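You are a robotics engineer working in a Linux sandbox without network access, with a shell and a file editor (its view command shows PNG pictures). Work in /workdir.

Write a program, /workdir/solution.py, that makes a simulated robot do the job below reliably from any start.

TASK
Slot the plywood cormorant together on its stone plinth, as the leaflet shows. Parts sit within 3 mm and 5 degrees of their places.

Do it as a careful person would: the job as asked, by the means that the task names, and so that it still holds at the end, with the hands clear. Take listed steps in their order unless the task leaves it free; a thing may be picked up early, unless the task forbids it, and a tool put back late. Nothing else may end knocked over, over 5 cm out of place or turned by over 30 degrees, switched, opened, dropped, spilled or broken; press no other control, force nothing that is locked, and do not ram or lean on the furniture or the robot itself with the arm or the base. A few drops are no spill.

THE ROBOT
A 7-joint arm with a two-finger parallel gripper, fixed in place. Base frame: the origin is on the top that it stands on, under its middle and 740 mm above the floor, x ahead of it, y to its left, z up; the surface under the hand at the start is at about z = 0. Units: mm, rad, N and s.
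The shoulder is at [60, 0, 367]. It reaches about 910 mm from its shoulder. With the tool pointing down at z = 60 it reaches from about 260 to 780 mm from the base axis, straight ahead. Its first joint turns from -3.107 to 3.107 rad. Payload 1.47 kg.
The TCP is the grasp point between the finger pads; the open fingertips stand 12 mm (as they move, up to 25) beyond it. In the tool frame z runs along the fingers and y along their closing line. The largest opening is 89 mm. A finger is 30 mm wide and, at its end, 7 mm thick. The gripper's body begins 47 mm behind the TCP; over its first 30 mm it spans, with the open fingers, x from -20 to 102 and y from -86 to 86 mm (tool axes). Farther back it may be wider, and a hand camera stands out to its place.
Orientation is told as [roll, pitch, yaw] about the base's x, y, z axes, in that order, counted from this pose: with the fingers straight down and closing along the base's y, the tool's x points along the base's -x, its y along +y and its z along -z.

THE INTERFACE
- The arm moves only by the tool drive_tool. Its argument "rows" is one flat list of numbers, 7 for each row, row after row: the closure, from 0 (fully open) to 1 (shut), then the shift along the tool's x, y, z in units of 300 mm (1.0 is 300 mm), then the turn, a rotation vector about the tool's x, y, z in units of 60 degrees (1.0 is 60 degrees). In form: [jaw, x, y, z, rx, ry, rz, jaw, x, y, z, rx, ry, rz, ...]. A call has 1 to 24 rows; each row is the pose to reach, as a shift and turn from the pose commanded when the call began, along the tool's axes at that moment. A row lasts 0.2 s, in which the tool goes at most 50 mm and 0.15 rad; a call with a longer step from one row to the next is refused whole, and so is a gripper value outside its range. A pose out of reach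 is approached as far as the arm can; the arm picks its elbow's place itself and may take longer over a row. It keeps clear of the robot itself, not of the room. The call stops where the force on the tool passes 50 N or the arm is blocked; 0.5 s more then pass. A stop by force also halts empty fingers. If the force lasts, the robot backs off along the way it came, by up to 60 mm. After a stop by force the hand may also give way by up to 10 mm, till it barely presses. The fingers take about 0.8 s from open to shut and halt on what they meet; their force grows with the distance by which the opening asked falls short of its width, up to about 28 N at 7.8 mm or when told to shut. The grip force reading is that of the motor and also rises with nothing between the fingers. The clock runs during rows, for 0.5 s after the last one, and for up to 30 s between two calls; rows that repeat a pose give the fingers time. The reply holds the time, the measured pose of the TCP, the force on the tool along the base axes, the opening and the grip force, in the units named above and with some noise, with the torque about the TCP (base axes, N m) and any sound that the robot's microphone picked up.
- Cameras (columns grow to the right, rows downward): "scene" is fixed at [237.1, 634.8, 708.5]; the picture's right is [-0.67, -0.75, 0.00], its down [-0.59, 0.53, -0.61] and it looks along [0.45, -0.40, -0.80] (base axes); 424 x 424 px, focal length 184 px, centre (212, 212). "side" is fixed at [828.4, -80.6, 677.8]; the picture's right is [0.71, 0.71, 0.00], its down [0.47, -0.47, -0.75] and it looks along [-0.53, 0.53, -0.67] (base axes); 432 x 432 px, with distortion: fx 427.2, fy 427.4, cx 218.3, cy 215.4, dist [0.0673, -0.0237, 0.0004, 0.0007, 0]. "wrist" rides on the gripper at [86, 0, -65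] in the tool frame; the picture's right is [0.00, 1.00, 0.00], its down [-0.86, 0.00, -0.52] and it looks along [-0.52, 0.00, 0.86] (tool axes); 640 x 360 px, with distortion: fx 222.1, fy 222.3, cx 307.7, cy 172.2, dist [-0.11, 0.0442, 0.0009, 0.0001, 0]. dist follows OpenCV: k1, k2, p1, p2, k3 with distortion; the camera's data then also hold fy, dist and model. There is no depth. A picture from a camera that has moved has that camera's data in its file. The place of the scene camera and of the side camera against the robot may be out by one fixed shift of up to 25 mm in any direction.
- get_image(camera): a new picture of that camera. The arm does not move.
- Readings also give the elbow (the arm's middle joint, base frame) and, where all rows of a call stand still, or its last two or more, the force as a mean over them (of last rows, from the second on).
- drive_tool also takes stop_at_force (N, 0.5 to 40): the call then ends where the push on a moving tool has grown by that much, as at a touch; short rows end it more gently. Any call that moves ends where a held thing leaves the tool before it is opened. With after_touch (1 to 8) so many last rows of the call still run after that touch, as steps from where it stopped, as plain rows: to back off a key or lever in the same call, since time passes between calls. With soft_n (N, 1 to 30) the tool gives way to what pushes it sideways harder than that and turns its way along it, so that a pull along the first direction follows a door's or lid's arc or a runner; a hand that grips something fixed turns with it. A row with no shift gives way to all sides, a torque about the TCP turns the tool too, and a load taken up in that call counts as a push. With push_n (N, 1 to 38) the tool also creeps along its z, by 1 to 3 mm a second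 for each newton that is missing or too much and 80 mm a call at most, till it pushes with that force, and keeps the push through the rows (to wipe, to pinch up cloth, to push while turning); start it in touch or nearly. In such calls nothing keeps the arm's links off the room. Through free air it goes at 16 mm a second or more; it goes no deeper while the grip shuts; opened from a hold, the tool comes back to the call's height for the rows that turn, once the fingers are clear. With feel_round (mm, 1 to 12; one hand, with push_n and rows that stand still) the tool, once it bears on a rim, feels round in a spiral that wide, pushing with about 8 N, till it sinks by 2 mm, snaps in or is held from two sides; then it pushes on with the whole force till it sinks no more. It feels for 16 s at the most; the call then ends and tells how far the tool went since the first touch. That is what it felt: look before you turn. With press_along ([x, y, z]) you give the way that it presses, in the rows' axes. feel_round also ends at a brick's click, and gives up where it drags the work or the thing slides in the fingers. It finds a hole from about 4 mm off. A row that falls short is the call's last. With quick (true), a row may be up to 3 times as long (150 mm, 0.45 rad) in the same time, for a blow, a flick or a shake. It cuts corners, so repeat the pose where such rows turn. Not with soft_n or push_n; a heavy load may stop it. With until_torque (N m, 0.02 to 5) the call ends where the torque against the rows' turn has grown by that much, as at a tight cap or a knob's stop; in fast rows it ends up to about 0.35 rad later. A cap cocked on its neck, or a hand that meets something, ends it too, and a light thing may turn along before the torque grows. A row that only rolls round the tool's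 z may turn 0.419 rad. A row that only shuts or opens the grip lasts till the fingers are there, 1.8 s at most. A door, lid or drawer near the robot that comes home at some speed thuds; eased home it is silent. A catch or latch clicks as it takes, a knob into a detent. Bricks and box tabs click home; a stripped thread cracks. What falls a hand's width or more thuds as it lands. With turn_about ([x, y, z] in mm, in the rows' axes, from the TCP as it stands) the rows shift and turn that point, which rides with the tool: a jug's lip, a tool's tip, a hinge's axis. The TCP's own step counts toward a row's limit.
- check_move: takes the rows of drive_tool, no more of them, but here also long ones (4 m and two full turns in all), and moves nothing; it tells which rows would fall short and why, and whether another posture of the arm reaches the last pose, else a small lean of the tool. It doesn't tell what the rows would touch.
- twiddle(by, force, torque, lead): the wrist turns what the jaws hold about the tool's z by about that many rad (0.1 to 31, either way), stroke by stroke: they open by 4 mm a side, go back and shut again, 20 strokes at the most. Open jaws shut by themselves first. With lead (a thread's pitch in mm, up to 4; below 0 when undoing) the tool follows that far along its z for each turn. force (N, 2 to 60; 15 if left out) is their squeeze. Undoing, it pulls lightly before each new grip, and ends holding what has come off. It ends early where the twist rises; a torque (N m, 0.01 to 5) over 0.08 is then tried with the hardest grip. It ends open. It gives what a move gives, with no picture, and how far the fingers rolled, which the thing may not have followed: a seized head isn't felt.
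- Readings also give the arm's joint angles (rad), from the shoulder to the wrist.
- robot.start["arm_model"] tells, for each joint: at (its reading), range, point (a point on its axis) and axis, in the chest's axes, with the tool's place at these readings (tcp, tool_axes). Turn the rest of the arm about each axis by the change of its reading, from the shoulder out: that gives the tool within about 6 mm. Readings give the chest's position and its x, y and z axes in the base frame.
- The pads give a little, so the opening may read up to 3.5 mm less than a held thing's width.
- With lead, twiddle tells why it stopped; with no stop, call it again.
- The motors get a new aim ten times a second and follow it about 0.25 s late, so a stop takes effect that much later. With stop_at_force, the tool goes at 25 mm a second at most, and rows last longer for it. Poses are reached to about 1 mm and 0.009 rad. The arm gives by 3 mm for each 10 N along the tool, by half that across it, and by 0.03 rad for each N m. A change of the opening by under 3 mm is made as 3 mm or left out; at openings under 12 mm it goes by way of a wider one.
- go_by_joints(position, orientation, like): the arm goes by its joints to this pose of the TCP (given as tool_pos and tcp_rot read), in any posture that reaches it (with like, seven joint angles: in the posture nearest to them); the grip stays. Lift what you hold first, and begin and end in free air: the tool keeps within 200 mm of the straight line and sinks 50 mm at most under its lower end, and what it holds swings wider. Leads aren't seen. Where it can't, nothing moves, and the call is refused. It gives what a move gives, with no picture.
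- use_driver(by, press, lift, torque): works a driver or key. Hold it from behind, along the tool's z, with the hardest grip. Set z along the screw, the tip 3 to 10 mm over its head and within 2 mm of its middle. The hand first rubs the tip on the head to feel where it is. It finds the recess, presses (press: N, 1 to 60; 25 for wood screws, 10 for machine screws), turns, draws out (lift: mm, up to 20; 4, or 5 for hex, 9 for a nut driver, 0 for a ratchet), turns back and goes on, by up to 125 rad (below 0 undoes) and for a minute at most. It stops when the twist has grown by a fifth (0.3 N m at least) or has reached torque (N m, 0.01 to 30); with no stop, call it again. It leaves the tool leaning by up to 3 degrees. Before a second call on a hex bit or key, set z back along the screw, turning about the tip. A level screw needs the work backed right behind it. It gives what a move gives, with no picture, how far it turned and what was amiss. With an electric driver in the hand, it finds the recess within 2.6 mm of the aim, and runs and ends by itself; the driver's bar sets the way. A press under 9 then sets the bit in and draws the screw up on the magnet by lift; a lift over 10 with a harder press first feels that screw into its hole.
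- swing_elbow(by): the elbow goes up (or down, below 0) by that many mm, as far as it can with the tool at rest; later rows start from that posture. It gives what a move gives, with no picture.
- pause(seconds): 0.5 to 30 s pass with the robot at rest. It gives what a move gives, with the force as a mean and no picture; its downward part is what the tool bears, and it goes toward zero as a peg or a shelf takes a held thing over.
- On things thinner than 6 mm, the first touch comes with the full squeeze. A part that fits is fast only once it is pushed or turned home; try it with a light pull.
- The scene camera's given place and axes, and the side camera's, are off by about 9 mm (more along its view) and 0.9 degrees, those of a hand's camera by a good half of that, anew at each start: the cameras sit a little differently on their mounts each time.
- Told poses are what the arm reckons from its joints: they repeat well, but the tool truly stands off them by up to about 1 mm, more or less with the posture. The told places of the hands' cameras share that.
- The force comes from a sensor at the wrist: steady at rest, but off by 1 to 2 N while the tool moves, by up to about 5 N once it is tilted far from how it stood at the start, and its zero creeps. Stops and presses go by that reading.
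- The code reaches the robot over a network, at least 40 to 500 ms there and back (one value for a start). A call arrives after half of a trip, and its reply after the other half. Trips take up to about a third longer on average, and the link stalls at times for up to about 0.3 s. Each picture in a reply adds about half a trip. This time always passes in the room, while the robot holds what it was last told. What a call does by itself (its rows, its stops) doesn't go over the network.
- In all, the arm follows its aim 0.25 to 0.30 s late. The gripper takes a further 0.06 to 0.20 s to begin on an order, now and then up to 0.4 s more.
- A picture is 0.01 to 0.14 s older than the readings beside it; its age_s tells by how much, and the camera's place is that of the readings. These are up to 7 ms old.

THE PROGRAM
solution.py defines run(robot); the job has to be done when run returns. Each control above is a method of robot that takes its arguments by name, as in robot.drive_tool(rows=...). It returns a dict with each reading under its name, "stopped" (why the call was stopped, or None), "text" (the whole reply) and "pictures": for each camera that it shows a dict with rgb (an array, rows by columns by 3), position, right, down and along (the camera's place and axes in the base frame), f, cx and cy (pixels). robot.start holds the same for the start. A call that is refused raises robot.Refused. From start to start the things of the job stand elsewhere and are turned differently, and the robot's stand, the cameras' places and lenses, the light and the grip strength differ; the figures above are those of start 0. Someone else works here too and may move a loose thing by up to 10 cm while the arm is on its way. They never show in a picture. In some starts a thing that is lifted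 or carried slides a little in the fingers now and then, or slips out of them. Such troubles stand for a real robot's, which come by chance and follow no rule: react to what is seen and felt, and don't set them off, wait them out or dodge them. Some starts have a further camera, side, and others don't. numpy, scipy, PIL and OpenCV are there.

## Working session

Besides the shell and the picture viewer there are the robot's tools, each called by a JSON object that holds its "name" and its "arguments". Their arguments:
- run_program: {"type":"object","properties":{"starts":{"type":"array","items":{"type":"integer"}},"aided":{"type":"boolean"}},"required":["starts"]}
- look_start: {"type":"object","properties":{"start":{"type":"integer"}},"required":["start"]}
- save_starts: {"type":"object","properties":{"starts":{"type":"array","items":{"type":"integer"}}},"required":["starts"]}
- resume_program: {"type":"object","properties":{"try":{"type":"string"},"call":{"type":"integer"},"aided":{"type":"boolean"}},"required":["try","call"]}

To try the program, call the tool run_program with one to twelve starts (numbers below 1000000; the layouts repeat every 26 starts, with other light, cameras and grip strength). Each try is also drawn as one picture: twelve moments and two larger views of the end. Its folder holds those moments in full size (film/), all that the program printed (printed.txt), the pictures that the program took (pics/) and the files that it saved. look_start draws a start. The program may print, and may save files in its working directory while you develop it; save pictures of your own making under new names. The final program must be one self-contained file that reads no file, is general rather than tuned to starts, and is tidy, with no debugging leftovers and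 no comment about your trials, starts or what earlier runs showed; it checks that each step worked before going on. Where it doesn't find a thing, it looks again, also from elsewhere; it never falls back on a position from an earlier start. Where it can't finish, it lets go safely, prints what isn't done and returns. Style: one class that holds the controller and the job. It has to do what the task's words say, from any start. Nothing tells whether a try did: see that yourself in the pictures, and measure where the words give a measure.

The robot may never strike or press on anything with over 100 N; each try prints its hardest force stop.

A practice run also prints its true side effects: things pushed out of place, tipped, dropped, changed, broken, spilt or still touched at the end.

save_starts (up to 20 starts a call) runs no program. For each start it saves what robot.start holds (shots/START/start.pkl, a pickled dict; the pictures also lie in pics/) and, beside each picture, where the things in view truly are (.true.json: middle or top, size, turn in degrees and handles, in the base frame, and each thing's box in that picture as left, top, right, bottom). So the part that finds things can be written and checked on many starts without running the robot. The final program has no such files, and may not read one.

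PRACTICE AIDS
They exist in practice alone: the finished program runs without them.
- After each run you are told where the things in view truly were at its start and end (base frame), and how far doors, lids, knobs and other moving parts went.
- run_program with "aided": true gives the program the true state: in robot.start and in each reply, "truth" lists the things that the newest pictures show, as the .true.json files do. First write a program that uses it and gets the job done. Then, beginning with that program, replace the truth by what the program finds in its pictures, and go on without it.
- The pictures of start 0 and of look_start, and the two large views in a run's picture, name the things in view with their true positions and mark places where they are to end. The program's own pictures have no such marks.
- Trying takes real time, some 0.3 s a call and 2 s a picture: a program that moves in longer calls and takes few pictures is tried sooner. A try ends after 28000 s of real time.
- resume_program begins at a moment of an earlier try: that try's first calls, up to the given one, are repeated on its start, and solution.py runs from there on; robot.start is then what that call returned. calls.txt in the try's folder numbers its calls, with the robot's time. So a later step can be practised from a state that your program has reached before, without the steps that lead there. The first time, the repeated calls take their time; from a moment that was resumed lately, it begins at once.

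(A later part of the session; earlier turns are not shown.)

```bash
cd /workdir; cat src/a_geometry.py src/b_shapes.py src/c_motion.py
```

```text
"""Slots the plywood cormorant together on its stone plinth.

Lengths are in mm. Poses are 4 x 4 matrices in the base frame. A flat part has
x along its face, y through its thickness and z up from its lower edge.
"""
import itertools
from collections import Counter
from operator import itemgetter
from types import SimpleNamespace

import cv2
import numpy as np
from scipy.ndimage import gaussian_filter, gaussian_filter1d, label
from scipy.optimize import least_squares
from scipy.spatial import cKDTree
from scipy.spatial.transform import Rotation

X, Y, Z = np.eye(3)
inv, norm, rating = np.linalg.inv, np.linalg.norm, itemgetter(0)


def frame(rotation=np.eye(3), origin=(0, 0, 0)):
    pose = np.eye(4)
    pose[:3, :3], pose[:3, 3] = rotation, origin
    return pose


def shift(offset):
    return frame(origin=offset)


def spin(vector):
    return frame(cv2.Rodrigues(np.array(vector, float))[0])


def turn(axis, degrees):
    return spin(axis * np.radians(degrees))


def nudge(change):
    """A small move, given in mm along and degrees about x, y and z."""
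    return shift(change[:3]) @ spin(np.radians(change[3:6]))


def rotation_vector(pose):
    return Rotation.from_matrix(pose[:3, :3]).as_rotvec()


def apply(pose, points):
    return np.asarray(points, float) @ pose[:3, :3].T + pose[:3, 3]


def heading(pose):
    return np.degrees(np.arctan2(pose[1, 0], pose[0, 0]))


def lying(pose):
    return abs(pose[2, 1]) > 0.65


def tilt(pose):
    """The angle in degrees between a pose's z and straight up."""
    return np.degrees(np.arccos(np.clip(pose[..., 2, 2], -1, 1)))


def difference(first, second):
    """The distance in mm and the angle in degrees between two poses."""
    return norm(first[:3, 3] - second[:3, 3]), np.degrees(norm(rotation_vector(inv(first) @ second)))


def unit(vectors):
    return vectors / (norm(vectors, axis=-1, keepdims=True) + 1e-9)


def soften(misses):
    """Shrinks large misses so that outliers barely count in a least-squares fit."""
    return np.sign(misses) * np.sqrt(np.log1p(misses ** 2))


def wrap(angle):
    return (angle + np.pi) % (2 * np.pi) - np.pi


DOWN = turn(Y, 180)


def slot(x, first_mouth, last_mouth, root):
    return [(x + 3.25, first_mouth), (x + 3.25, root), (x - 3.25, root), (x - 3.25, last_mouth)]


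def mirrored(half):
    return half + [(-x, z) for x, z in half[::-1] if x > 0.1]


def rib(width, height, notched=False):
    """An ellipse with a flat foot and a slot up to its middle; some have two notches for the wings."""
    radius = height / (1 + np.sqrt(0.75))
    middle, last = height - radius, np.arccos(42.5 / width) if notched else np.pi / 2
    half = [(3.25, middle), (3.25, 1.5), (4.5, 0)]
    half += [(width / 2 * np.cos(t), middle + radius * np.sin(t)) for t in np.linspace(-np.pi / 3, last, 14)]
    if notched:
        half += [(21.25, middle + 8), (14.75, middle + 8), (14.75, height - 6.5), (12.5, height - 2.5),
                 (6, height - 0.6), (0, height)]
    return mirrored(half)


# The kit, in the leaflet's order of assembly. Outlines run counterclockwise.
RIB_SLOTS = dict(white=46, yellow=19, orange=-8, red=-35, brown=-62, tail=-92)
WING = ([(-30, 0)] + [corner for x in (-17, 10, 37) for corner in slot(x, 0, 0, 14)[::-1]]
        + [(50, 0), (52, 21), (47, 46), (33, 65), (10, 79), (-24, 90), (-52, 92), (-39, 81.5), (-52, 76.5),
           (-37, 66.5), (-48, 60.5), (-33, 51.5), (-43, 43.5), (-29, 36.5), (-34, 28), (-30, 22)])
OUTLINES = dict(
    wave=([(-75, 0), (75, 0)]
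          + [(crest + x, z) for crest in (50, 0, -50)
             for x, z in ((25, 24), (16, 25), (8, 29), (0, 36), (-8, 29), (-16, 25))] + [(-75, 24)]),
    body=([(-30, 0), (30, 0), (30, 23.5), (14, 33), (14, 51), (32, 52.8), (45, 55.2), (58, 59.7), (70, 66.2),
           (79, 74), (85, 83), (87, 92), (86.5, 104), (83.5, 117), (79.5, 129), (78.5, 138), (82, 144.5),
           (92, 146.5), (110, 148.5), (124, 148.5), (130, 147), (131.5, 150), (127, 155), (113, 160), (96, 165),
           (84, 166.3), (74, 163.5), (66, 156), (60.5, 145), (60, 133), (62, 121), (64, 110), (63, 102.5), (57, 99)]
          + slot(46, 98.5, 100.5, 78) + slot(19, 103.5, 104, 78) + slot(-8, 104.5, 104.3, 78)
          + slot(-35, 102.3, 101, 78) + slot(-62, 96, 94.5, 78) + slot(-92, 90, 89, 78)
          + [(-106, 86.5), (-116, 83), (-122, 77.5), (-119, 72.5), (-108, 69), (-85, 65.3), (-60, 60.3),
             (-38, 54.5), (-14, 51), (-14, 33), (-30, 23.5)]),
    white=rib(46, 43),
    yellow=rib(60, 52, notched=True),
    orange=rib(66, 56, notched=True),
    red=rib(60, 50, notched=True),
    brown=rib(42, 37),
    tail=mirrored([(3.25, 16), (3.25, 0), (13, 0), (16, 17), (27, 38.5), (22, 48), (15.5, 52), (9, 47.5), (0, 49)]),
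    wing1=WING,
    wing2=WING,
)
PARTS = list(OUTLINES)
OUTLINES.update(plinth=[(-100, 0), (100, 0), (100, 30), (-100, 30)])
BOARD, RAIL_HEIGHT = (370, 150, 12), 11
RAIL_ENDS = {**dict.fromkeys(PARTS, (-36, 36)), 'wave': (-80, 80), 'wing1': (-34, 70), 'wing2': (-34, 70)}


def joint(base, seat, entry, play, push, leeway, holds=()):
    """How a part goes into a slot.

    seat is its pose on the base, entry the height over that at which they first meet, play the height from
    which it slides home by itself, push the force (N) that it may take, leeway how far it may be off along and
    across its face, and holds the fingertips' places (x, z).
    """
    return SimpleNamespace(base=base, seat=seat, entry=entry, play=play, push=push, leeway=np.array(leeway),
                           holds=holds)


def rib_seat(name, height):
    return shift((RIB_SLOTS[name], 0, height)) @ turn(Z, -90)


JOINTS = dict(
    wave=joint('plinth', shift((0, -35.5, 20)), 10, 6.5, 9, (0.9, 0.6), [(0, 20), (50, 18)]),
    body=joint('plinth', shift((0, 6.5, 12)), 18, 11, 10, (0.9, 0.6), [(5, 78)]),
    white=joint('body', rib_seat('white', 58.5), 43, 16, 4, (1, 1.6), [(22, 13.5)]),
    yellow=joint('body', rib_seat('yellow', 54), 51, 20.5, 5, (1, 1.6), [(0, 37)]),
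    orange=joint('body', rib_seat('orange', 52), 53, 21, 5, (1, 1.6), [(0, 41)]),
    red=joint('body', rib_seat('red', 55), 48, 19.5, 5, (1, 1.6), [(0, 35)]),
    brown=joint('body', rib_seat('brown', 61.5), 35, 14, 4, (1, 1.6), [(0, 25)]),
    tail=joint('body', rib_seat('tail', 62), 29, 9, 4, (0.9, 1), [(0, 33)]),
    wing1=joint('orange', inv(rib_seat('orange', 52)) @ shift((-18, 18, 72)), 33, 9, 5, (0.9, 0.7), [(-8, 54)]),
    wing2=joint('orange', inv(rib_seat('orange', 52)) @ shift((-18, -18, 72)), 33, 9, 5, (0.9, 0.7), [(-8, 54)]),
)
INTO_RACK = joint('board', None, RAIL_HEIGHT, 6, 3, (5, 0.3))
ONTO_FOOT = joint('board', None, 0, 0, 3, ())
ONTO_FACE = joint('board', None, 20, 30, 4, ())


class Cormorant:
    """Controls the arm and builds the cormorant. A step that fails raises RuntimeError and is tried anew."""

    def __init__(self, robot):
        self.robot, self.now = robot, robot.start
        self.arm = {key: np.array(value, float) for key, value in self.now['arm_model'].items()}
        self.chest = frame(np.array(self.now['chest axes']).T, self.now['chest position'])
        self.opening = STROKE
        self.held = self.grip = None
        self.mount, self.white = np.zeros(6), np.ones(3, np.float32)
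        self.ground, self.headroom = BOARD[2], 180
        self.board, self.walls, self.doubt = None, [], False
        self.poses, self.racks, self.built = {}, {}, []
        self.handled, self.decoys = set(), []
        self.random = np.random.default_rng(0)

    # ---- the arm ----

    def tool(self):
        return frame(Rotation.from_euler('xyz', self.now['tcp_rot']).as_matrix(), self.now['tool_pos']) @ DOWN

    def forward(self, joints):
        """The tool's pose at these joint angles, with each joint's axis and a point on it."""
        pose, axes, points = self.chest, [], []
        for axis, point, angle in zip(self.arm['axis'], self.arm['point'], joints - self.arm['at']):
            axes.append(pose[:3, :3] @ axis)
            points.append(apply(pose, point))
            pose = pose @ shift(point) @ spin(axis * angle) @ shift(-point)
        return pose @ frame(self.arm['tool_axes'].T, self.arm['tcp']), np.array(axes), np.array(points)

    def solve(self, goal, joints=None):
        """Joint angles for a pose, or None: those nearest to the given ones, or else with the elbow straight up."""
        fresh = joints is None
        if fresh:
            azimuth = np.arctan2(goal[1, 3], goal[0, 3] - 60)
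            joints = (azimuth, 0.5, 0, 1.8, 0, 0.84, wrap(azimuth - np.radians(heading(goal))))
        joints, (low, high) = np.array(joints, float), self.arm['range'].T
        for _ in range(20):
            pose, axes, points = self.forward(joints)
            error = np.r_[goal[:3, 3] - pose[:3, 3], 300 * rotation_vector(goal @ inv(pose))]
            if norm(error) < 1:
                joints[6] = wrap(joints[6]) if fresh else joints[6]
                return joints if np.all((joints > low + 0.1) & (joints < high - 0.1)) else None
            jacobian = np.vstack([np.cross(axes, pose[:3, 3] - points).T, 300 * axes.T])
            jacobian[:, 2] *= not fresh
            step = jacobian.T @ np.linalg.solve(jacobian @ jacobian.T + 100 * np.eye(6), error)
            joints += step * min(1, 0.6 / abs(step).max())
        return None

    def take(self, reply):
        """Keeps a reply's readings, and track of the held part."""
        self.now = reply
        if self.held:
            self.poses[self.held] = self.tool() @ inv(self.grip)
            if reply['width'] < 3 or 'left the tool' in (reply['stopped'] or ''):
                name, self.held, self.doubt = self.held, None, True
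                del self.poses[name]
                raise RuntimeError(f'the {name} part slipped out of the fingers')

    def drive(self, goal, step, via=(), **options):
        """Moves the tool in straight lines, by that many mm a row. Tells whether it got there."""
        corners = [self.tool(), *via, goal]
        poses = [pose for start, end in zip(corners, corners[1:]) for pose in path(start, end, step)]
        for first in range(0, len(poses), 23):
            batch = poses[first:first + 23]
            rows = [(1 - self.opening / STROKE, *change[:3, 3] / 300, *rotation_vector(change) * 3 / np.pi)
                    for change in inv(self.tool()) @ np.array(batch + batch[-1:])]
            self.take(self.robot.drive_tool(rows=np.ravel(rows).tolist(), **options))
            if self.now['stopped'] or difference(self.tool(), batch[-1])[0] > 4:
                return False
        return True

    def move(self, goal, step=30, **options):
        if not self.drive(goal, step, **options):
            self.doubt = True
            raise RuntimeError(f'the arm stopped short ({self.now["stopped"]})')

    def settle(self, goal):
        """Moves to a pose and corrects until the readings agree with it, or something is touched."""
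        for _ in range(3):
            distance, angle = difference(self.tool(), goal)
            if (distance > 0.5 or angle > 0.3) and not self.drive(goal, 15, stop_at_force=6):
                return

    def swing(self, goal, joints):
        """Goes through free air by the joints."""
        angles = Rotation.from_matrix((goal @ DOWN)[:3, :3]).as_euler('xyz')
        self.take(self.robot.go_by_joints(position=goal[:3, 3].tolist(), orientation=angles.tolist(),
                                          like=joints.tolist()))
        if self.now['stopped']:
            self.doubt = True
            raise RuntimeError(f'the arm stopped short ({self.now["stopped"]})')

    def set_fingers(self, opening):
        self.opening = opening
        change = [1 - opening / STROKE] + [0] * 6
        self.take(self.robot.drive_tool(rows=change * 2))

    # ---- keeping clear ----

    def obstacles(self, without=None):
        """Points on all that is known to stand about: parts, plinth, rails, the board's edge and the leaflet."""
        clouds = [apply(pose, SOLIDS[name].cloud) for name, pose in self.poses.items() if name != without]
        if 'plinth' in self.poses:
            clouds.append(plan_grid(self.poses['plinth'] @ shift(30 * Z), 100, 50, 5))
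        for name, rack in self.racks.items():
            first, last = RAIL_ENDS[name]
            clouds += [plan_grid(rack @ shift(((first + last) / 2, 0, z)), (last - first) / 2, 12, 4)
                       for z in (RAIL_HEIGHT / 2, RAIL_HEIGHT)]
        if self.board is not None:
            top = plan_grid(self.board, *BOARD[:2], 5)
            clouds += [top[[0, -1]], top[:, [0, -1]]]
        clouds += [plan_grid(wall @ turn(X, 79) @ shift(140 * Y), 400, 140, 20) for wall in self.walls]
        return np.vstack([np.empty((0, 3))] + [cloud.reshape(-1, 3) for cloud in clouds])

    def floor(self, points):
        """The height of the board or the table under points."""
        if self.board is None:
            return self.ground
        return self.ground - BOARD[2] * (abs(apply(inv(self.board), points)[..., :2]) > BOARD[:2]).any(-1)

    def clearance(self, tool, opening, obstacles, most, loaded=False):
        """The room around the hand at a pose, and around what it holds if loaded, up to the most."""
        solids = [(tool, hand_boxes(opening)), (tool, WRIST_BOXES)]
        if loaded:
            solids.append((tool @ inv(self.grip), SOLIDS[self.held].box[None]))
        for pose, boxes in solids:
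            corners = apply(pose, np.where(CORNERS, boxes[:, :1], boxes[:, 1:]))
            most = min(most, (corners[..., 2] - self.floor(corners)).min() - self.headroom)
            if most > 0:
                points, low, high = apply(inv(pose), obstacles), boxes.min((0, 1)) - most, boxes.max((0, 1)) + most
                most = box_gap(boxes, points[(points[:, 1] > low[1]) & (points[:, 1] < high[1])], most)
        return most

    def route(self, goal, opening):
        """The lowest clear way to a pose, or None: up to one gate, by the joints to another, and down."""
        start, obstacles = self.tool(), self.obstacles(self.held)

        def clear(poses, opening):
            return all(self.clearance(pose, opening, obstacles, 19, bool(self.held)) > 18 for pose in poses)

        def gate(end, height, opening, like=None):
            for inset in (1, 0.88, 0.76):
                pose = frame(end[:3, :3], (*end[:2, 3] * inset, max(height, end[2, 3])))
                joints = self.solve(pose, like)
                if joints is not None and clear(path(end, pose, 20)[-1 if inset == 1 else 1:], opening):
                    return pose, joints
            return None, None

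        for height in np.arange(min(start[2, 3], goal[2, 3]), 460, 20):
            first, begin = gate(start, height, self.now['width'], self.now['joint angles'])
            last, end = gate(goal, height, opening)
            if first is not None and last is not None:
                count = int(abs(end - begin).max() / 0.04) + 2
                between = [self.forward(joints)[0] for joints in np.linspace(begin, end, count)]
                if clear(between, opening):
                    return first, between, last, end
        return None

    def travel(self, goal, opening):
        """Takes the hand to a pose, to arrive that far open, if there is a way. Tells whether there was."""
        route = self.solve(goal) is not None and self.route(goal, self.now['width'] if self.held else opening)
        if not route:
            return False
        first, between, last, joints = route
        if self.held:
            self.move(goal, 22, via=[first, *between[5:-3:5], last])
            return True
        if difference(self.tool(), first)[0] > 1:
            self.move(first)
        if opening != self.opening:
            self.set_fingers(opening)
        self.swing(last, joints)
        if difference(last, goal)[0] > 1:
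            self.move(goal)
        return True
```

```bash
cd /workdir; cat src/b2_solids.py src/b3_paint.py src/b4_grips.py
```

```text
def solid(outline, thickness):
    """A flat shape's box, a map of the depth inside its outline, and points on its faces and edges.

    Each edge point comes with the edge's direction and the normals of the two faces that meet there.
    """
    corners = np.insert(np.array(outline, float), 1, 0, axis=1)
    sides = np.roll(corners, -1, axis=0) - corners
    normals = unit(np.cross(Y, sides))
    half = Y * thickness / 2
    edges = []
    for corner, side, normal, before in zip(corners, sides, normals, np.roll(normals, 1, axis=0)):
        for part, sign in itertools.product(midpoints(norm(side) / 3), (1, -1)):
            edges.append((corner + part * side + sign * half, unit(side), normal, sign * Y))
        if before @ side < 0:
            edges += [(corner + (2 * part - 1) * half, Y, normal, before) for part in midpoints(thickness / 3)]
    box = np.array([corners.min(0) - half, corners.max(0) + half])
    origin = np.floor(box[0, ::2]) - 10
    mask = np.zeros((box[1, ::2] - origin + 10).astype(int)[::-1], np.uint8)
    cv2.fillPoly(mask, [np.round((corners[:, ::2] - origin) * 16).astype(np.int32)], 1, shift=4)
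    inner = np.insert(np.argwhere(mask[::5, ::5])[:, ::-1] * 5 + origin, 1, 0, axis=1)
    edges = np.array(edges)
    cloud = np.vstack([edges[:, 0], inner - half, inner + half])
    rim = edges[edges[:, 3, 1] > 0.9]
    return SimpleNamespace(box=box, origin=origin, depth=-signed_distance(mask), inner=inner, edges=edges, cloud=cloud,
                           rim=rim[:, 0] - half, normals=rim[:, 2], centre=inner.mean(0))


def signed_distance(mask):
    outside, inside = (np.minimum(cv2.distanceTransform(layer, cv2.DIST_L2, 3), 999) for layer in (1 - mask, mask))
    return outside - inside + mask - 0.5


def midpoints(count):
    count = max(1, round(count))
    return (np.arange(count) + 0.5) / count


def plan_grid(pose, half_length, half_width, step):
    """A rectangular grid of points in a pose's x-y plane."""
    x, y = np.meshgrid(np.arange(-half_length, half_length + 1, step), np.arange(-half_width, half_width + 1, step))
    return apply(pose, np.stack([x, y, 0 * x], -1))


def match_plan(plan, grid, pattern, radius, yaws):
    """Finds a pattern in a plan view over a square grid. Gives the correlation and the pattern's pose.

    pattern(x, y) tells where it is bright and where it counts; radius is its size in cells of the grid.
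    """
    step, best = norm(grid[0, 1] - grid[0, 0]), (-1, None)
    for yaw in yaws:
        x, y, _ = np.moveaxis(plan_grid(turn(Z, -yaw), radius * step, radius * step, step), -1, 0)
        bright, counts = (np.float32(layer) for layer in pattern(x, y))
        scores = cv2.matchTemplate(np.float32(plan), cv2.GaussianBlur(bright, (0, 0), 1), cv2.TM_CCOEFF_NORMED,
                                   mask=counts)
        scores = np.where(abs(scores) < 1, scores, 0)
        row, column = np.unravel_index(scores.argmax(), scores.shape)
        if scores[row, column] > best[0]:
            best = scores[row, column], shift(grid[row + radius, column + radius]) @ turn(Z, yaw)
    return best


def lookup(image, places):
    """Interpolates an image at an array of (column, row) places with at least two axes before the last."""
    places = places.astype(np.float32)
    flat = places.reshape(-1, places.shape[-2], 2)
    values = cv2.remap(image, flat, None, cv2.INTER_LINEAR, borderMode=cv2.BORDER_REPLICATE)
    return values.reshape(places.shape[:-1] + image.shape[2:])


def box_crossing(box, start, rays):
    """Where rays enter and leave a box, as fractions of their lengths."""
    hits = (box[:, None] - start) / np.where(abs(rays) < 1e-6, 1e-6, rays)
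    return np.maximum(hits.min(0).max(1), 0), np.minimum(hits.max(0).min(1), 1)


SOLIDS = {name: solid(outline, 102 if name == 'plinth' else 6) for name, outline in OUTLINES.items()}


def fingertip(opening):
    """How far the fingertips stand beyond the TCP."""
    return np.sqrt(55 ** 2 - (opening / 2 - 9) ** 2) - 30


def hand_boxes(opening):
    """Boxes around the fingers and the palm, in tool axes."""
    tip, half = fingertip(opening), opening / 2
    finger = np.array([[(-15, half, tip - 22), (15, half + 7, tip)],
                       [(-15, half, tip - 48), (15, half + 12, tip - 22)],
                       [(-16, half, tip - 70), (16, half + 20, tip - 42)],
                       [(-12, half, tip - 100), (12, half + 42, tip - 52)]])
    return np.vstack([finger, np.sort(finger * (1, -1, 1), axis=1), [[(-20, -45, -77), (20, 45, -47)]]])


WRIST_BOXES = np.array([[(-38, -55, -260), (38, 55, -77)], [(-62, -22, -140), (-35, 22, -88)],
                        [(68, -22, -105), (118, 22, -55)], [(35, -10, -150), (90, 10, -85)],
                        [(-80, -80, -310), (80, 80, -200)]])
HAND_BALLS = np.array([(0, 0, -60, 25), (0, 55, -55, 18), (0, -55, -55, 18), (0, 0, -130, 48), (93, 0, -80, 28),
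                       (0, 0, -250, 85)])
SHOULDER = np.array([60, 0, 367])
CORNERS = np.array(list(itertools.product((True, False), repeat=3)))
CAMERA = np.array([86, 0, -65])
STROKE = 89


def box_gap(boxes, points, most):
    """The least distance from points to boxes, up to the most; below 0 where a point is inside."""
    for box in boxes:
        near = points
        for axis in (2, 0, 1):
            near = near[(near[:, axis] > box[0, axis] - most) & (near[:, axis] < box[1, axis] + most)]
        if len(near):
            beyond = np.maximum(box[0] - near, near - box[1])
            most = min(most, (norm(np.maximum(beyond, 0), axis=1) + np.minimum(beyond.max(1), 0)).min())
    return most


def path(start, end, step):
    """Poses at even steps along a straight line."""
    offset, twist = end[:3, 3] - start[:3, 3], rotation_vector(inv(start) @ end)
    count = int(np.ceil(max(norm(offset) / step, norm(twist) / 0.1, 1)))
    return [shift(part * offset) @ start @ spin(part * twist) for part in np.arange(1, count + 1) / count]


def viewpoint(target, distance, yaw, pitch=0, roll=0, slant=0.3):
    """The tool's pose from which its camera sees a point at that slant from the fingers' direction."""
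    attitude = turn(Z, yaw) @ turn(X, 180) @ turn(Y, pitch) @ turn(X, roll)
    return shift(target) @ attitude @ shift(-distance * unit(Z - slant * X) - CAMERA)


def leaned_out(pose, target, degrees):
    """A pose swung about a point so that the wrist comes nearer to the robot."""
    return shift(target) @ turn(unit(np.cross(target, Z)), degrees) @ shift(-target) @ pose

# Ranges of hue (degrees), saturation and value under white light; a paint may have several.
ANY_HUE = (-100, 400)
TEAL = [((162, 202), (0.33, 2), (0.05, 2))]
PAINTS = dict(
    wave=[((208, 260), (0.3, 2), (0.08, 2))],
    body=[(ANY_HUE, (-1, 0.36), (-1, 0.33)), ((-100, 25), (-1, 0.25), (-1, 0.48))],
    white=[(ANY_HUE, (-1, 0.13), (0.45, 2)), ((0, 38), (-1, 0.22), (0.38, 2)), ((0, 34), (-1, 0.29), (0.33, 2))],
    yellow=[((37, 75), (0.6, 2), (0.25, 2)), ((47, 75), (0.45, 2), (0.7, 2))],
    orange=[((18, 32), (0.72, 2), (0.36, 2)), ((26, 41), (0.62, 2), (0.7, 2))],
    red=[((-20, 15), (0.5, 2), (0.12, 2))],
    brown=[((14, 28), (0.5, 0.82), (0.1, 0.75))],
    tail=[((85, 157), (0.22, 2), (0.1, 2))],
    wing1=TEAL,
    wing2=TEAL,
    plinth=[(ANY_HUE, (-1, 0.2), (0.35, 2))],
    board=[((24, 38), (0.3, 0.6), (0.25, 2))],
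)


def alike(name, other):
    return PAINTS.get(name) is PAINTS[other] or (name, other) == ('white', 'plinth')


def flips(name):
    """The turns that leave a part looking the same."""
    return [turn(Z, 0), turn(Z, 180)] if name in RIB_SLOTS or name == 'wave' else [turn(Z, 0)]


def stances(name):
    """Poses in which a part rests on its rim over the origin: upright, or rolled along its face.

    A long foot is set down with a corner first.
    """
    rolls = dict(wave=(0, 90, -90), body=(3,), tail=(0, 70, -70), wing1=(5, 101, -74), wing2=(5, 101, -74))
    for roll in rolls.get(name, (0, 30, -30, 60, -60)):
        pose = turn(Y, roll) @ shift(-SOLIDS[name].centre)
        yield shift(-apply(pose, SOLIDS[name].rim)[:, 2].min() * Z) @ pose


def slant_cost(tools):
    """A cost for the tool's slant from straight down; infinite where the hand would lie nearly level."""
    slants = 180 - tilt(tools)
    return np.where(slants < 65, 0.15 * np.maximum(slants - 35, 0), np.inf)


def likeliest_offset(stops, leeway):
    """Where to try next for a slot, given the heights and offsets at which a part has stopped short.

    Of two slots that cross, a much deeper stop shows that one was met, and the higher ones that none was.
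    """
    offsets = plan_grid(np.eye(4), 5, 5, 0.2)
    belief = (1 + ((offsets / (3, 2.2, 1)) ** 2).sum(2)) ** -3
    heights = np.array([height for height, _ in stops])
    for height, aim in stops:
        along, across = np.moveaxis(np.exp(-((offsets - aim)[..., :2] / leeway / 1.1) ** 4), 2, 0)
        belief *= 1.01 - along * across
        if np.ptp(heights) > 10:
            belief *= 0.05 + ((1 - along) * (1 - across) if height > heights.min() + 10 else abs(along - across))
    return offsets.reshape(-1, 3)[gaussian_filter(belief, 3 * leeway[::-1], mode='constant').argmax()]


# A grip is a cost, the tool's pose in the part's frame, and the opening before and after it.

def top_grips(name):
    """Grips on the faces that leave the part's slots and foot free."""
    best = 16 if name == 'white' else 0
    for rank, (x, z) in enumerate(JOINTS[name].holds):
        for flip, side, lean in itertools.product(flips(name)[:1 + bool(x)], (0, 180), range(-56, 57, 8)):
            tips = flip @ shift((x, 0, z + 15 * abs(np.sin(np.radians(lean))))) @ turn(Y, lean) @ turn(Z, side)
            yield 10 * rank + 0.2 * abs(lean - best), tips @ DOWN @ shift(-fingertip(6) * Z), 16


def face_grips(name):
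    """Grips on the faces from all round the rim."""
    shape = SOLIDS[name]
    for point, side, lean in itertools.product(shape.rim[::4], (0, 180), (0, -25, 25)):
        x, _, z = point - shape.centre
        tips = shift(point) @ turn(Y, np.degrees(np.arctan2(x, z)) + lean) @ turn(Z, side) @ shift(-15 * Z)
        if lookup(shape.depth, apply(tips, [[5 * Z]])[..., ::2] - shape.origin) > 4:
            yield 4 + 0.1 * abs(lean) + 0.05 * np.hypot(x, z), tips @ DOWN @ shift(-fingertip(6) * Z), 20


def edge_grips(name):
    """Grips on opposite points of the rim. Where the tool is tilted, the fingertips' corners hold the part."""
    shape = SOLIDS[name]
    normals = unit(gaussian_filter1d(shape.normals, 1, axis=0, mode='wrap'))
    chords = shape.rim[:, None] - shape.rim
    widths, squareness = norm(chords, axis=2), (unit(chords) * normals[:, None]).sum(2)
    slopes = np.degrees(np.arccos(np.clip(np.minimum(squareness, squareness.T), -1, 1)))
    taken = set()
    for one, other in sorted(np.argwhere((slopes < 24) & (widths > 15) & (widths < 82)), key=lambda at: slopes[*at]):
        middle, across = (shape.rim[one] + shape.rim[other]) / 2, unit(chords[one, other])
        cell = (*np.round(middle / 5), *np.round(across * 3))
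        if cell not in taken:
            taken.add(cell)
            cost = 0.2 * slopes[one, other] + 0.05 * norm(np.cross(shape.centre - middle, across))
            for up, lean in itertools.product((Y, -Y), (0, -25, 25, -32, 32, -50, 50, -56, 56, -62, 62)):
                lead = -4 / np.tan(np.radians(2 * lean)) if lean else 0
                tips = frame(np.array([np.cross(up, across), across, -up]).T, middle - 4 * up) @ shift(lead * X)
                grip = tips @ turn(Y, lean) @ shift((15 * np.sign(lean), 0, -fingertip(widths[one, other])))
                yield cost, grip, min(widths[one, other] + 12, STROKE)
```

```bash
cd /workdir; cat src/d_vision.py
```

```text
    # ---- pictures ----

    def look(self):
        """Takes a picture with the hand's camera."""
        picture = self.robot.get_image(camera='wrist')['pictures']['wrist']
        axes = Rotation.from_matrix(np.array([picture['right'], picture['down'], picture['along']]).T)
        lens = np.array([[picture['f'], 0, picture['cx']], [0, picture.get('fy', picture['f']), picture['cy']],
                         [0, 0, 1]])
        view = SimpleNamespace(rgb=picture['rgb'].astype(np.float32) / 255, lens=lens, paints={},
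                               told=frame(axes.as_matrix(), picture['position']),
                               dist=np.array(picture.get('dist', np.zeros(5)), float))
        height, width = view.rgb.shape[:2]
        pixels = np.mgrid[1.5:height:4, 1.5:width:4][::-1].transpose(1, 2, 0)
        rays = np.insert(cv2.undistortPoints(pixels.reshape(-1, 1, 2), lens, view.dist)[:, 0], 2, 1, axis=1)
        eye = inv(self.tool()) @ self.camera(view)
        clear = np.ones(len(rays), bool)
        for box in hand_boxes(self.now['width']):
            enter, leave = box_crossing(box + [[-2], [2]], eye[:3, 3], 300 * rays @ eye[:3, :3].T)
            clear &= enter >= leave
        view.clear = cv2.resize(clear.reshape(pixels.shape[:2]).astype(np.float32), (width, height))
        view.clear[:3] = view.clear[-3:] = view.clear[:, :3] = view.clear[:, -3:] = 0
        return view

    def camera(self, view):
        return view.told @ nudge(self.mount)

    def project(self, points, view):
        camera = self.camera(view)
        local = (points - camera[:3, 3]) @ camera[:3, :3]
        x, y = np.moveaxis(np.clip(local[..., :2] / np.maximum(local[..., 2:], 1), -3, 3), -1, 0)
        k1, k2, p1, p2, k3 = view.dist
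        r = x * x + y * y
        gain = 1 + r * (k1 + r * (k2 + r * k3)) + 2 * (p1 * y + p2 * x)
        return np.stack([x * gain + p2 * r, y * gain + p1 * r], -1) * view.lens.diagonal()[:2] + view.lens[:2, 2]

    def paint(self, name, view):
        """How well each pixel matches a thing's colour, from 0 to 1."""
        if name not in view.paints:
            hsv = cv2.cvtColor(cv2.GaussianBlur(view.rgb, (0, 0), 0.6) / self.white, cv2.COLOR_RGB2HSV)
            hsv[..., 0] = (hsv[..., 0] + 40) % 360 - 40
            match = 0
            for ranges in PAINTS[name]:
                low, high = np.array(ranges, np.float32).T
                margin = np.minimum(hsv - low, high - hsv) / np.float32([4, 0.08, 0.08])
                match = np.maximum(match, np.clip(margin.min(2) + 0.5, 0, 1))
            view.paints[name] = match
        return view.paints[name]

    def covered(self, name, points, view, poses):
        """Which points lie behind a known thing, or in front of one that has the same colour as the named."""
        covered = np.zeros(len(points), bool)
        for other, pose in poses.items():
            shape, eye = SOLIDS[other], apply(inv(pose), self.camera(view)[:3, 3])
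            rays = (apply(inv(pose), points) - eye) * (3 if alike(name, other) else 0.99)
            enter, leave = box_crossing(shape.box, eye, rays)
            near = enter < leave
            if near.any():
                stops = eye + rays[near, None] * np.linspace(enter[near], leave[near], 10).T[..., None]
                covered[near] |= (lookup(shape.depth, stops[..., ::2] - shape.origin) > 0).any(1)
        return covered

    # ---- measuring a pose from a thing's silhouette ----

    def silhouette(self, name, poses, view):
        """The visible silhouette: its points on the thing, their pixels and the outward directions there.

        A lying part's rim is in shade, so the outline of its upper face stands in.
        """
        pose, edges = poses[name], SOLIDS[name].edges
        sights = apply(inv(pose), self.camera(view)[:3, 3]) - edges[:, 0]
        facing = np.einsum('nij,nj->ni', edges[:, 2:], sights) > 0
        outward = unit(np.cross(sights, edges[:, 1])) * norm(sights, axis=1)[:, None] / view.lens[0, 0]
        outward *= np.sign((outward * (edges[:, 2] + edges[:, 3] * (not lying(pose)))).sum(1))[:, None]
        points, ahead, beside = (apply(pose, edges[:, 0] + step) for step in (0, edges[:, 1], 2.5 * outward))
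        pixels = self.project(points, view)
        normals = unit(self.project(ahead, view) - pixels)[:, ::-1] * (1, -1)
        normals *= np.sign(((self.project(beside, view) - pixels) * normals).sum(1))[:, None]
        if lying(pose):
            seen = facing[:, 1] & (edges[:, 3, 1] * pose[2, 1] > 0.1)
            poses = {other: poses[other] for other in poses if other != name}
        else:
            seen = (facing[:, 0] != facing[:, 1]) & (points[:, 2] > self.ground + RAIL_HEIGHT + 1)
        seen &= lookup(view.clear, pixels[:, None])[:, 0] > 0.9
        seen[seen] = ~self.covered(name, beside[seen], view, poses)
        return edges[seen, 0], pixels[seen], normals[seen]

    def edges(self, name, poses, view, reach):
        """Seeks the silhouette's edge up to reach pixels from where it is expected.

        Gives the points for which it was found, where, the outward directions, and how many were sought.
        """
        points, pixels, normals = self.silhouette(name, poses, view)
        if not len(points):
            return points, pixels, normals, 0
        steps = np.arange(-reach - 4, reach + 4.1, 0.25)
        lines = pixels[:, None] + steps[:, None] * normals[:, None]
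        along = normals[:, None, ::-1] * (1, -1)
        match, colour = (sum(lookup(image, lines + side * along) for side in (-1, 0, 1)) / 3
                         for image in (self.paint(name, view), view.rgb))
        if lying(poses[name]):
            match *= colour.max(2) / ((match * colour.max(2)).max(1, keepdims=True) + 0.02)
        rows = np.arange(len(points))
        drop = -12 * gaussian_filter1d(match, 5, axis=1, order=1)
        rough = (drop * np.exp(-0.3 * (steps / reach) ** 2))[:, 16:-16].argmax(1) + 16
        contrast = colour[rows, rough - 7] - colour[rows, rough + 7]
        slope = -gaussian_filter1d(np.einsum('nsc,nc->ns', colour, contrast), 3, axis=1, order=1)
        fine = np.where(abs(np.arange(len(steps)) - rough[:, None]) <= 6, slope, -1).argmax(1)
        before, peak, after = (slope[rows, fine + k] for k in (-1, 0, 1))
        offset = steps[fine] + 0.125 * np.clip((after - before) / (2 * peak - before - after + 1e-9), -1, 1)
        found = (drop[rows, rough] > 0.4) & (abs(fine - rough) < 6)
        return points[found], (pixels + offset[:, None] * normals)[found], normals[found], len(points)

    def fit(self, names, views, spread, reaches=(5, 2, 1.5), pivot=None, mount=0):
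        """Moves the named things as one until their silhouettes match the pictures.

        spread is how far they may be off, in mm and degrees along and about the axes of the pivot (or of the
        first thing); mount is the same for the camera on the hand. Gives the new poses and the share of the
        silhouettes that was found.
        """
        start = {name: self.poses[name] for name in names}
        pivot = start[names[0]] if pivot is None else pivot
        scale = np.r_[spread, np.zeros(6) + mount]
        free, change = scale > 0, np.r_[np.zeros(6), self.mount]

        def moved():
            return {name: pivot @ nudge(change) @ inv(pivot) @ pose for name, pose in start.items()}

        def misses(values):
            change[free] = values
            self.mount, poses = change[6:], moved()
            return np.concatenate([((self.project(apply(poses[name], points), view) - pixels) * normals).sum(1)
                                   for name, view, points, pixels, normals, _ in found])

        for reach in reaches:
            poses, tolerance = {**self.poses, **moved()}, 0.2 * reach + 0.1
            found = [(name, view, *self.edges(name, poses, view, reach)) for name in names for view in views]
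            best = least_squares(lambda values: np.r_[soften(misses(values) / tolerance), values / scale[free]],
                                 change[free], x_scale=scale[free], max_nfev=15).x
            matched = (abs(misses(best)) < 1).sum()
        return moved(), matched / max(20, sum(sought for *_, sought in found))

    def blemish(self, name, views):
        """The share of a part's face that differs in brightness from the rest, as where a slot is."""
        shape, pose, shares = SOLIDS[name], self.poses[name], [0]
        others = {other: self.poses[other] for other in self.poses if other != name}
        face = np.insert(np.argwhere(shape.depth[::2, ::2] > 2)[:, ::-1] * 2 + shape.origin, 1, 0, axis=1)
        for view in views:
            sight = unit(apply(inv(pose), self.camera(view)[:3, 3]) - shape.centre)
            points = apply(pose, face + 3 * np.sign(sight[1]) * Y)
            pixels = self.project(points, view)[:, None]
            seen = (lookup(view.clear, pixels)[:, 0] > 0.9) & ~self.covered(None, points, view, others)
            seen &= lying(pose) | (points[:, 2] > self.ground + RAIL_HEIGHT + 3)
            if abs(sight[1]) > 0.3 and seen.sum() > 30:
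                values = lookup(view.rgb, pixels[seen]).max(2)
                shares.append((abs(values / (np.median(values) + 0.01) - 1) > 0.2).mean())
        return np.mean(shares)

    # ---- searching ----

    def likeness(self, points, views, images):
        """The mean of an image of each view at these points, over the views that show them."""
        total = count = 0
        for view, image in zip(views, images):
            pixels = self.project(points, view)
            clear = lookup(view.clear, pixels)
            total, count = total + clear * lookup(image, pixels), count + clear
        return total / np.maximum(count, 2)

    def patches(self, name, view):
        """The distance in pixels to where a part's colour shows, below 0 within; known look-alikes are left out."""
        mask = cv2.medianBlur(np.uint8(self.paint(name, view) > 0.5), 3)
        for other, pose in self.poses.items():
            if other != name and alike(name, other):
                box = SOLIDS[other].box * 1.03
                layers = [np.insert(np.array(OUTLINES[other], float), 1, y, axis=1) for y in np.arange(*box[:, 1], 1.5)]
                for layer in np.int32(self.project(apply(pose, layers), view) + 0.5):
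                    cv2.polylines(cv2.fillPoly(mask, [layer], 0), [layer], True, 0, 2)
        return signed_distance(mask)

    def blobs(self, name, views, patches, grid):
        """The largest clusters of points in a grid that show in patches small enough to be the part."""
        masks, area = [], np.prod(np.ptp(SOLIDS[name].box[:, ::2], axis=0))
        for view, patch in zip(views, patches):
            labels, _ = label(patch < 1)
            largest = 3 * area * (view.lens[0, 0] / (view.told[2, 3] - 60)) ** 2
            masks.append(np.float32((labels > 0) & (np.bincount(labels.ravel())[labels] < largest)))
        votes = self.likeness(grid, views, masks)
        for wall in self.walls if self.board is not None else ():
            votes[apply(inv(wall), grid)[..., 1] > 0] = 0
        for other, place in self.decoys:
            votes[(norm(grid - place, axis=-1) < 25) & (other == name)] = 0
        labels, _ = label(votes > max(0.45, 0.8 * votes.max()))
        return [grid[labels == index + 1] for index in np.argsort(-np.bincount(labels.ravel())[1:])[:4]]

    def agreement(self, probes, centres, turns, views, patches, blur):
        """For many poses of a part, how nearly its rim runs along the patches' edges and its face lies within."""
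        points = np.einsum('nij,spj->snpi', turns.as_matrix(), probes, optimize=True) + centres[:, None]
        total = count = 0
        for view, patch in zip(views, patches):
            pixels = self.project(np.float32(points), view)
            size = norm(centres - view.told[:3, 3], axis=1)[:, None] / view.lens[0, 0]
            front, back, inner = lookup(patch, pixels) * size
            clear = lookup(view.clear, pixels[0])
            rim, face = (1 / (1 + (miss / blur) ** 2) for miss in (np.maximum(front, back), np.maximum(inner, 0)))
            total, count = total + (clear * rim * face).mean(1), count + clear.mean(1)
        return total / np.maximum(count, 2) - 0.02 * np.maximum(-3 - points[..., 2].min((0, 2)), 0)

    def search(self, name, views, area, standing):
        """Yields likely poses of a part over a grid of places, standing on the board or lying anyhow."""
        shape, patches = SOLIDS[name], [self.patches(name, view) for view in views]
        shown = np.flatnonzero(shape.rim[:, 2] > (RAIL_HEIGHT + 2 if standing else -1))
        shown = shown[np.linspace(0, len(shown) - 1, 48).astype(int)]
        rim = shape.rim[shown] - shape.centre
        probes, radius = np.array([rim + 3 * Y, rim - 3 * Y, rim - 3 * shape.normals[shown]]), norm(rim, axis=1).max()
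        free = np.array((1, 1, 0, 0, 0, 1) if standing else (1,) * 6)
        heights = np.array([self.ground + shape.centre[2]]) if standing else np.arange(3, 170, 5)
        for inside in self.blobs(name, views, patches, area * (1, 1, 0) + heights[:, None, None, None] * Z):
            count = 1000 if standing else 8000
            centres = (self.random.choice(inside, count) + self.random.choice(inside, count)) / 2
            turns = Rotation.from_quat(self.random.normal(size=(count, 4)) * np.r_[free[3:], 1])
            scores = self.agreement(probes[:, ::2], centres, turns, views, patches, radius / 8)
            for step, kept in zip(np.geomspace(radius / 6, 0.4, 16), np.geomspace(count / 20, 12, 16).astype(int)):
                parents = np.repeat(np.argsort(-scores)[:kept], 12)
                noise = self.random.normal(size=(len(parents), 6)) * free * step
                noise[::12] = 0
                centres = centres[parents] + noise[:, :3]
                turns = Rotation.from_rotvec(noise[:, 3:] * 2 / radius) * turns[parents]
                scores = self.agreement(probes, centres, turns, views, patches, 1 + step / 2)
                best = scores.reshape(-1, 12).argmax(1) + np.arange(0, len(parents), 12)
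                centres, turns, scores = centres[best], turns[best], scores[best]
            best = scores.argmax()
            yield frame(turns[best].as_matrix(), centres[best]) @ shift(-shape.centre)

    def spot_plinth(self, views, middle):
        """Seeks the plinth's pale top about a place. Gives how well it matched, and the plinth's rough pose."""
        def pattern(x, y):
            face = (abs(x) < 100) & (abs(y) < 51)
            for name, length in (('body', 60), ('wave', 150)):
                face &= (abs(x) > length / 2) | (abs(y - JOINTS[name].seat[1, 3]) > 3.5)
            return face, (abs(x) < 115) & (abs(y) < 66)

        top = plan_grid(shift((*middle[:2], self.ground + 30)), 600, 600, 3)
        plan = np.median([lookup(view.rgb[..., 2], self.project(top, view)) for view in views], axis=0)
        score, pose = match_plan(plan, top, pattern, 43, range(0, 360, 5))
        return score, shift(-30 * Z) @ pose

    def spot_board(self, views):
        """Gives the pose of the middle of the board's top."""
        def pattern(x, y):
            beyond = np.maximum(abs(x) - BOARD[0], abs(y) - BOARD[1])
            return beyond < 0, abs(beyond) < 30

        top = plan_grid(shift(self.poses['plinth'][:3, 3]), 640, 640, 5)
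        plan = self.likeness(top, views, [self.paint('board', view) for view in views]) ** 2
        return match_plan(plan, top, pattern, 88, range(180))[1]

    def balance_white(self, view):
        """Takes the colour of the light from the plinth's top."""
        top = plan_grid(self.poses['plinth'] @ shift(30 * Z), 80, 40, 8)
        colours = lookup(view.rgb, self.project(top, view)).reshape(-1, 3)
        self.white = np.median(colours / (colours[:, 1:2] + 1e-3), axis=0)
        view.paints.clear()
```

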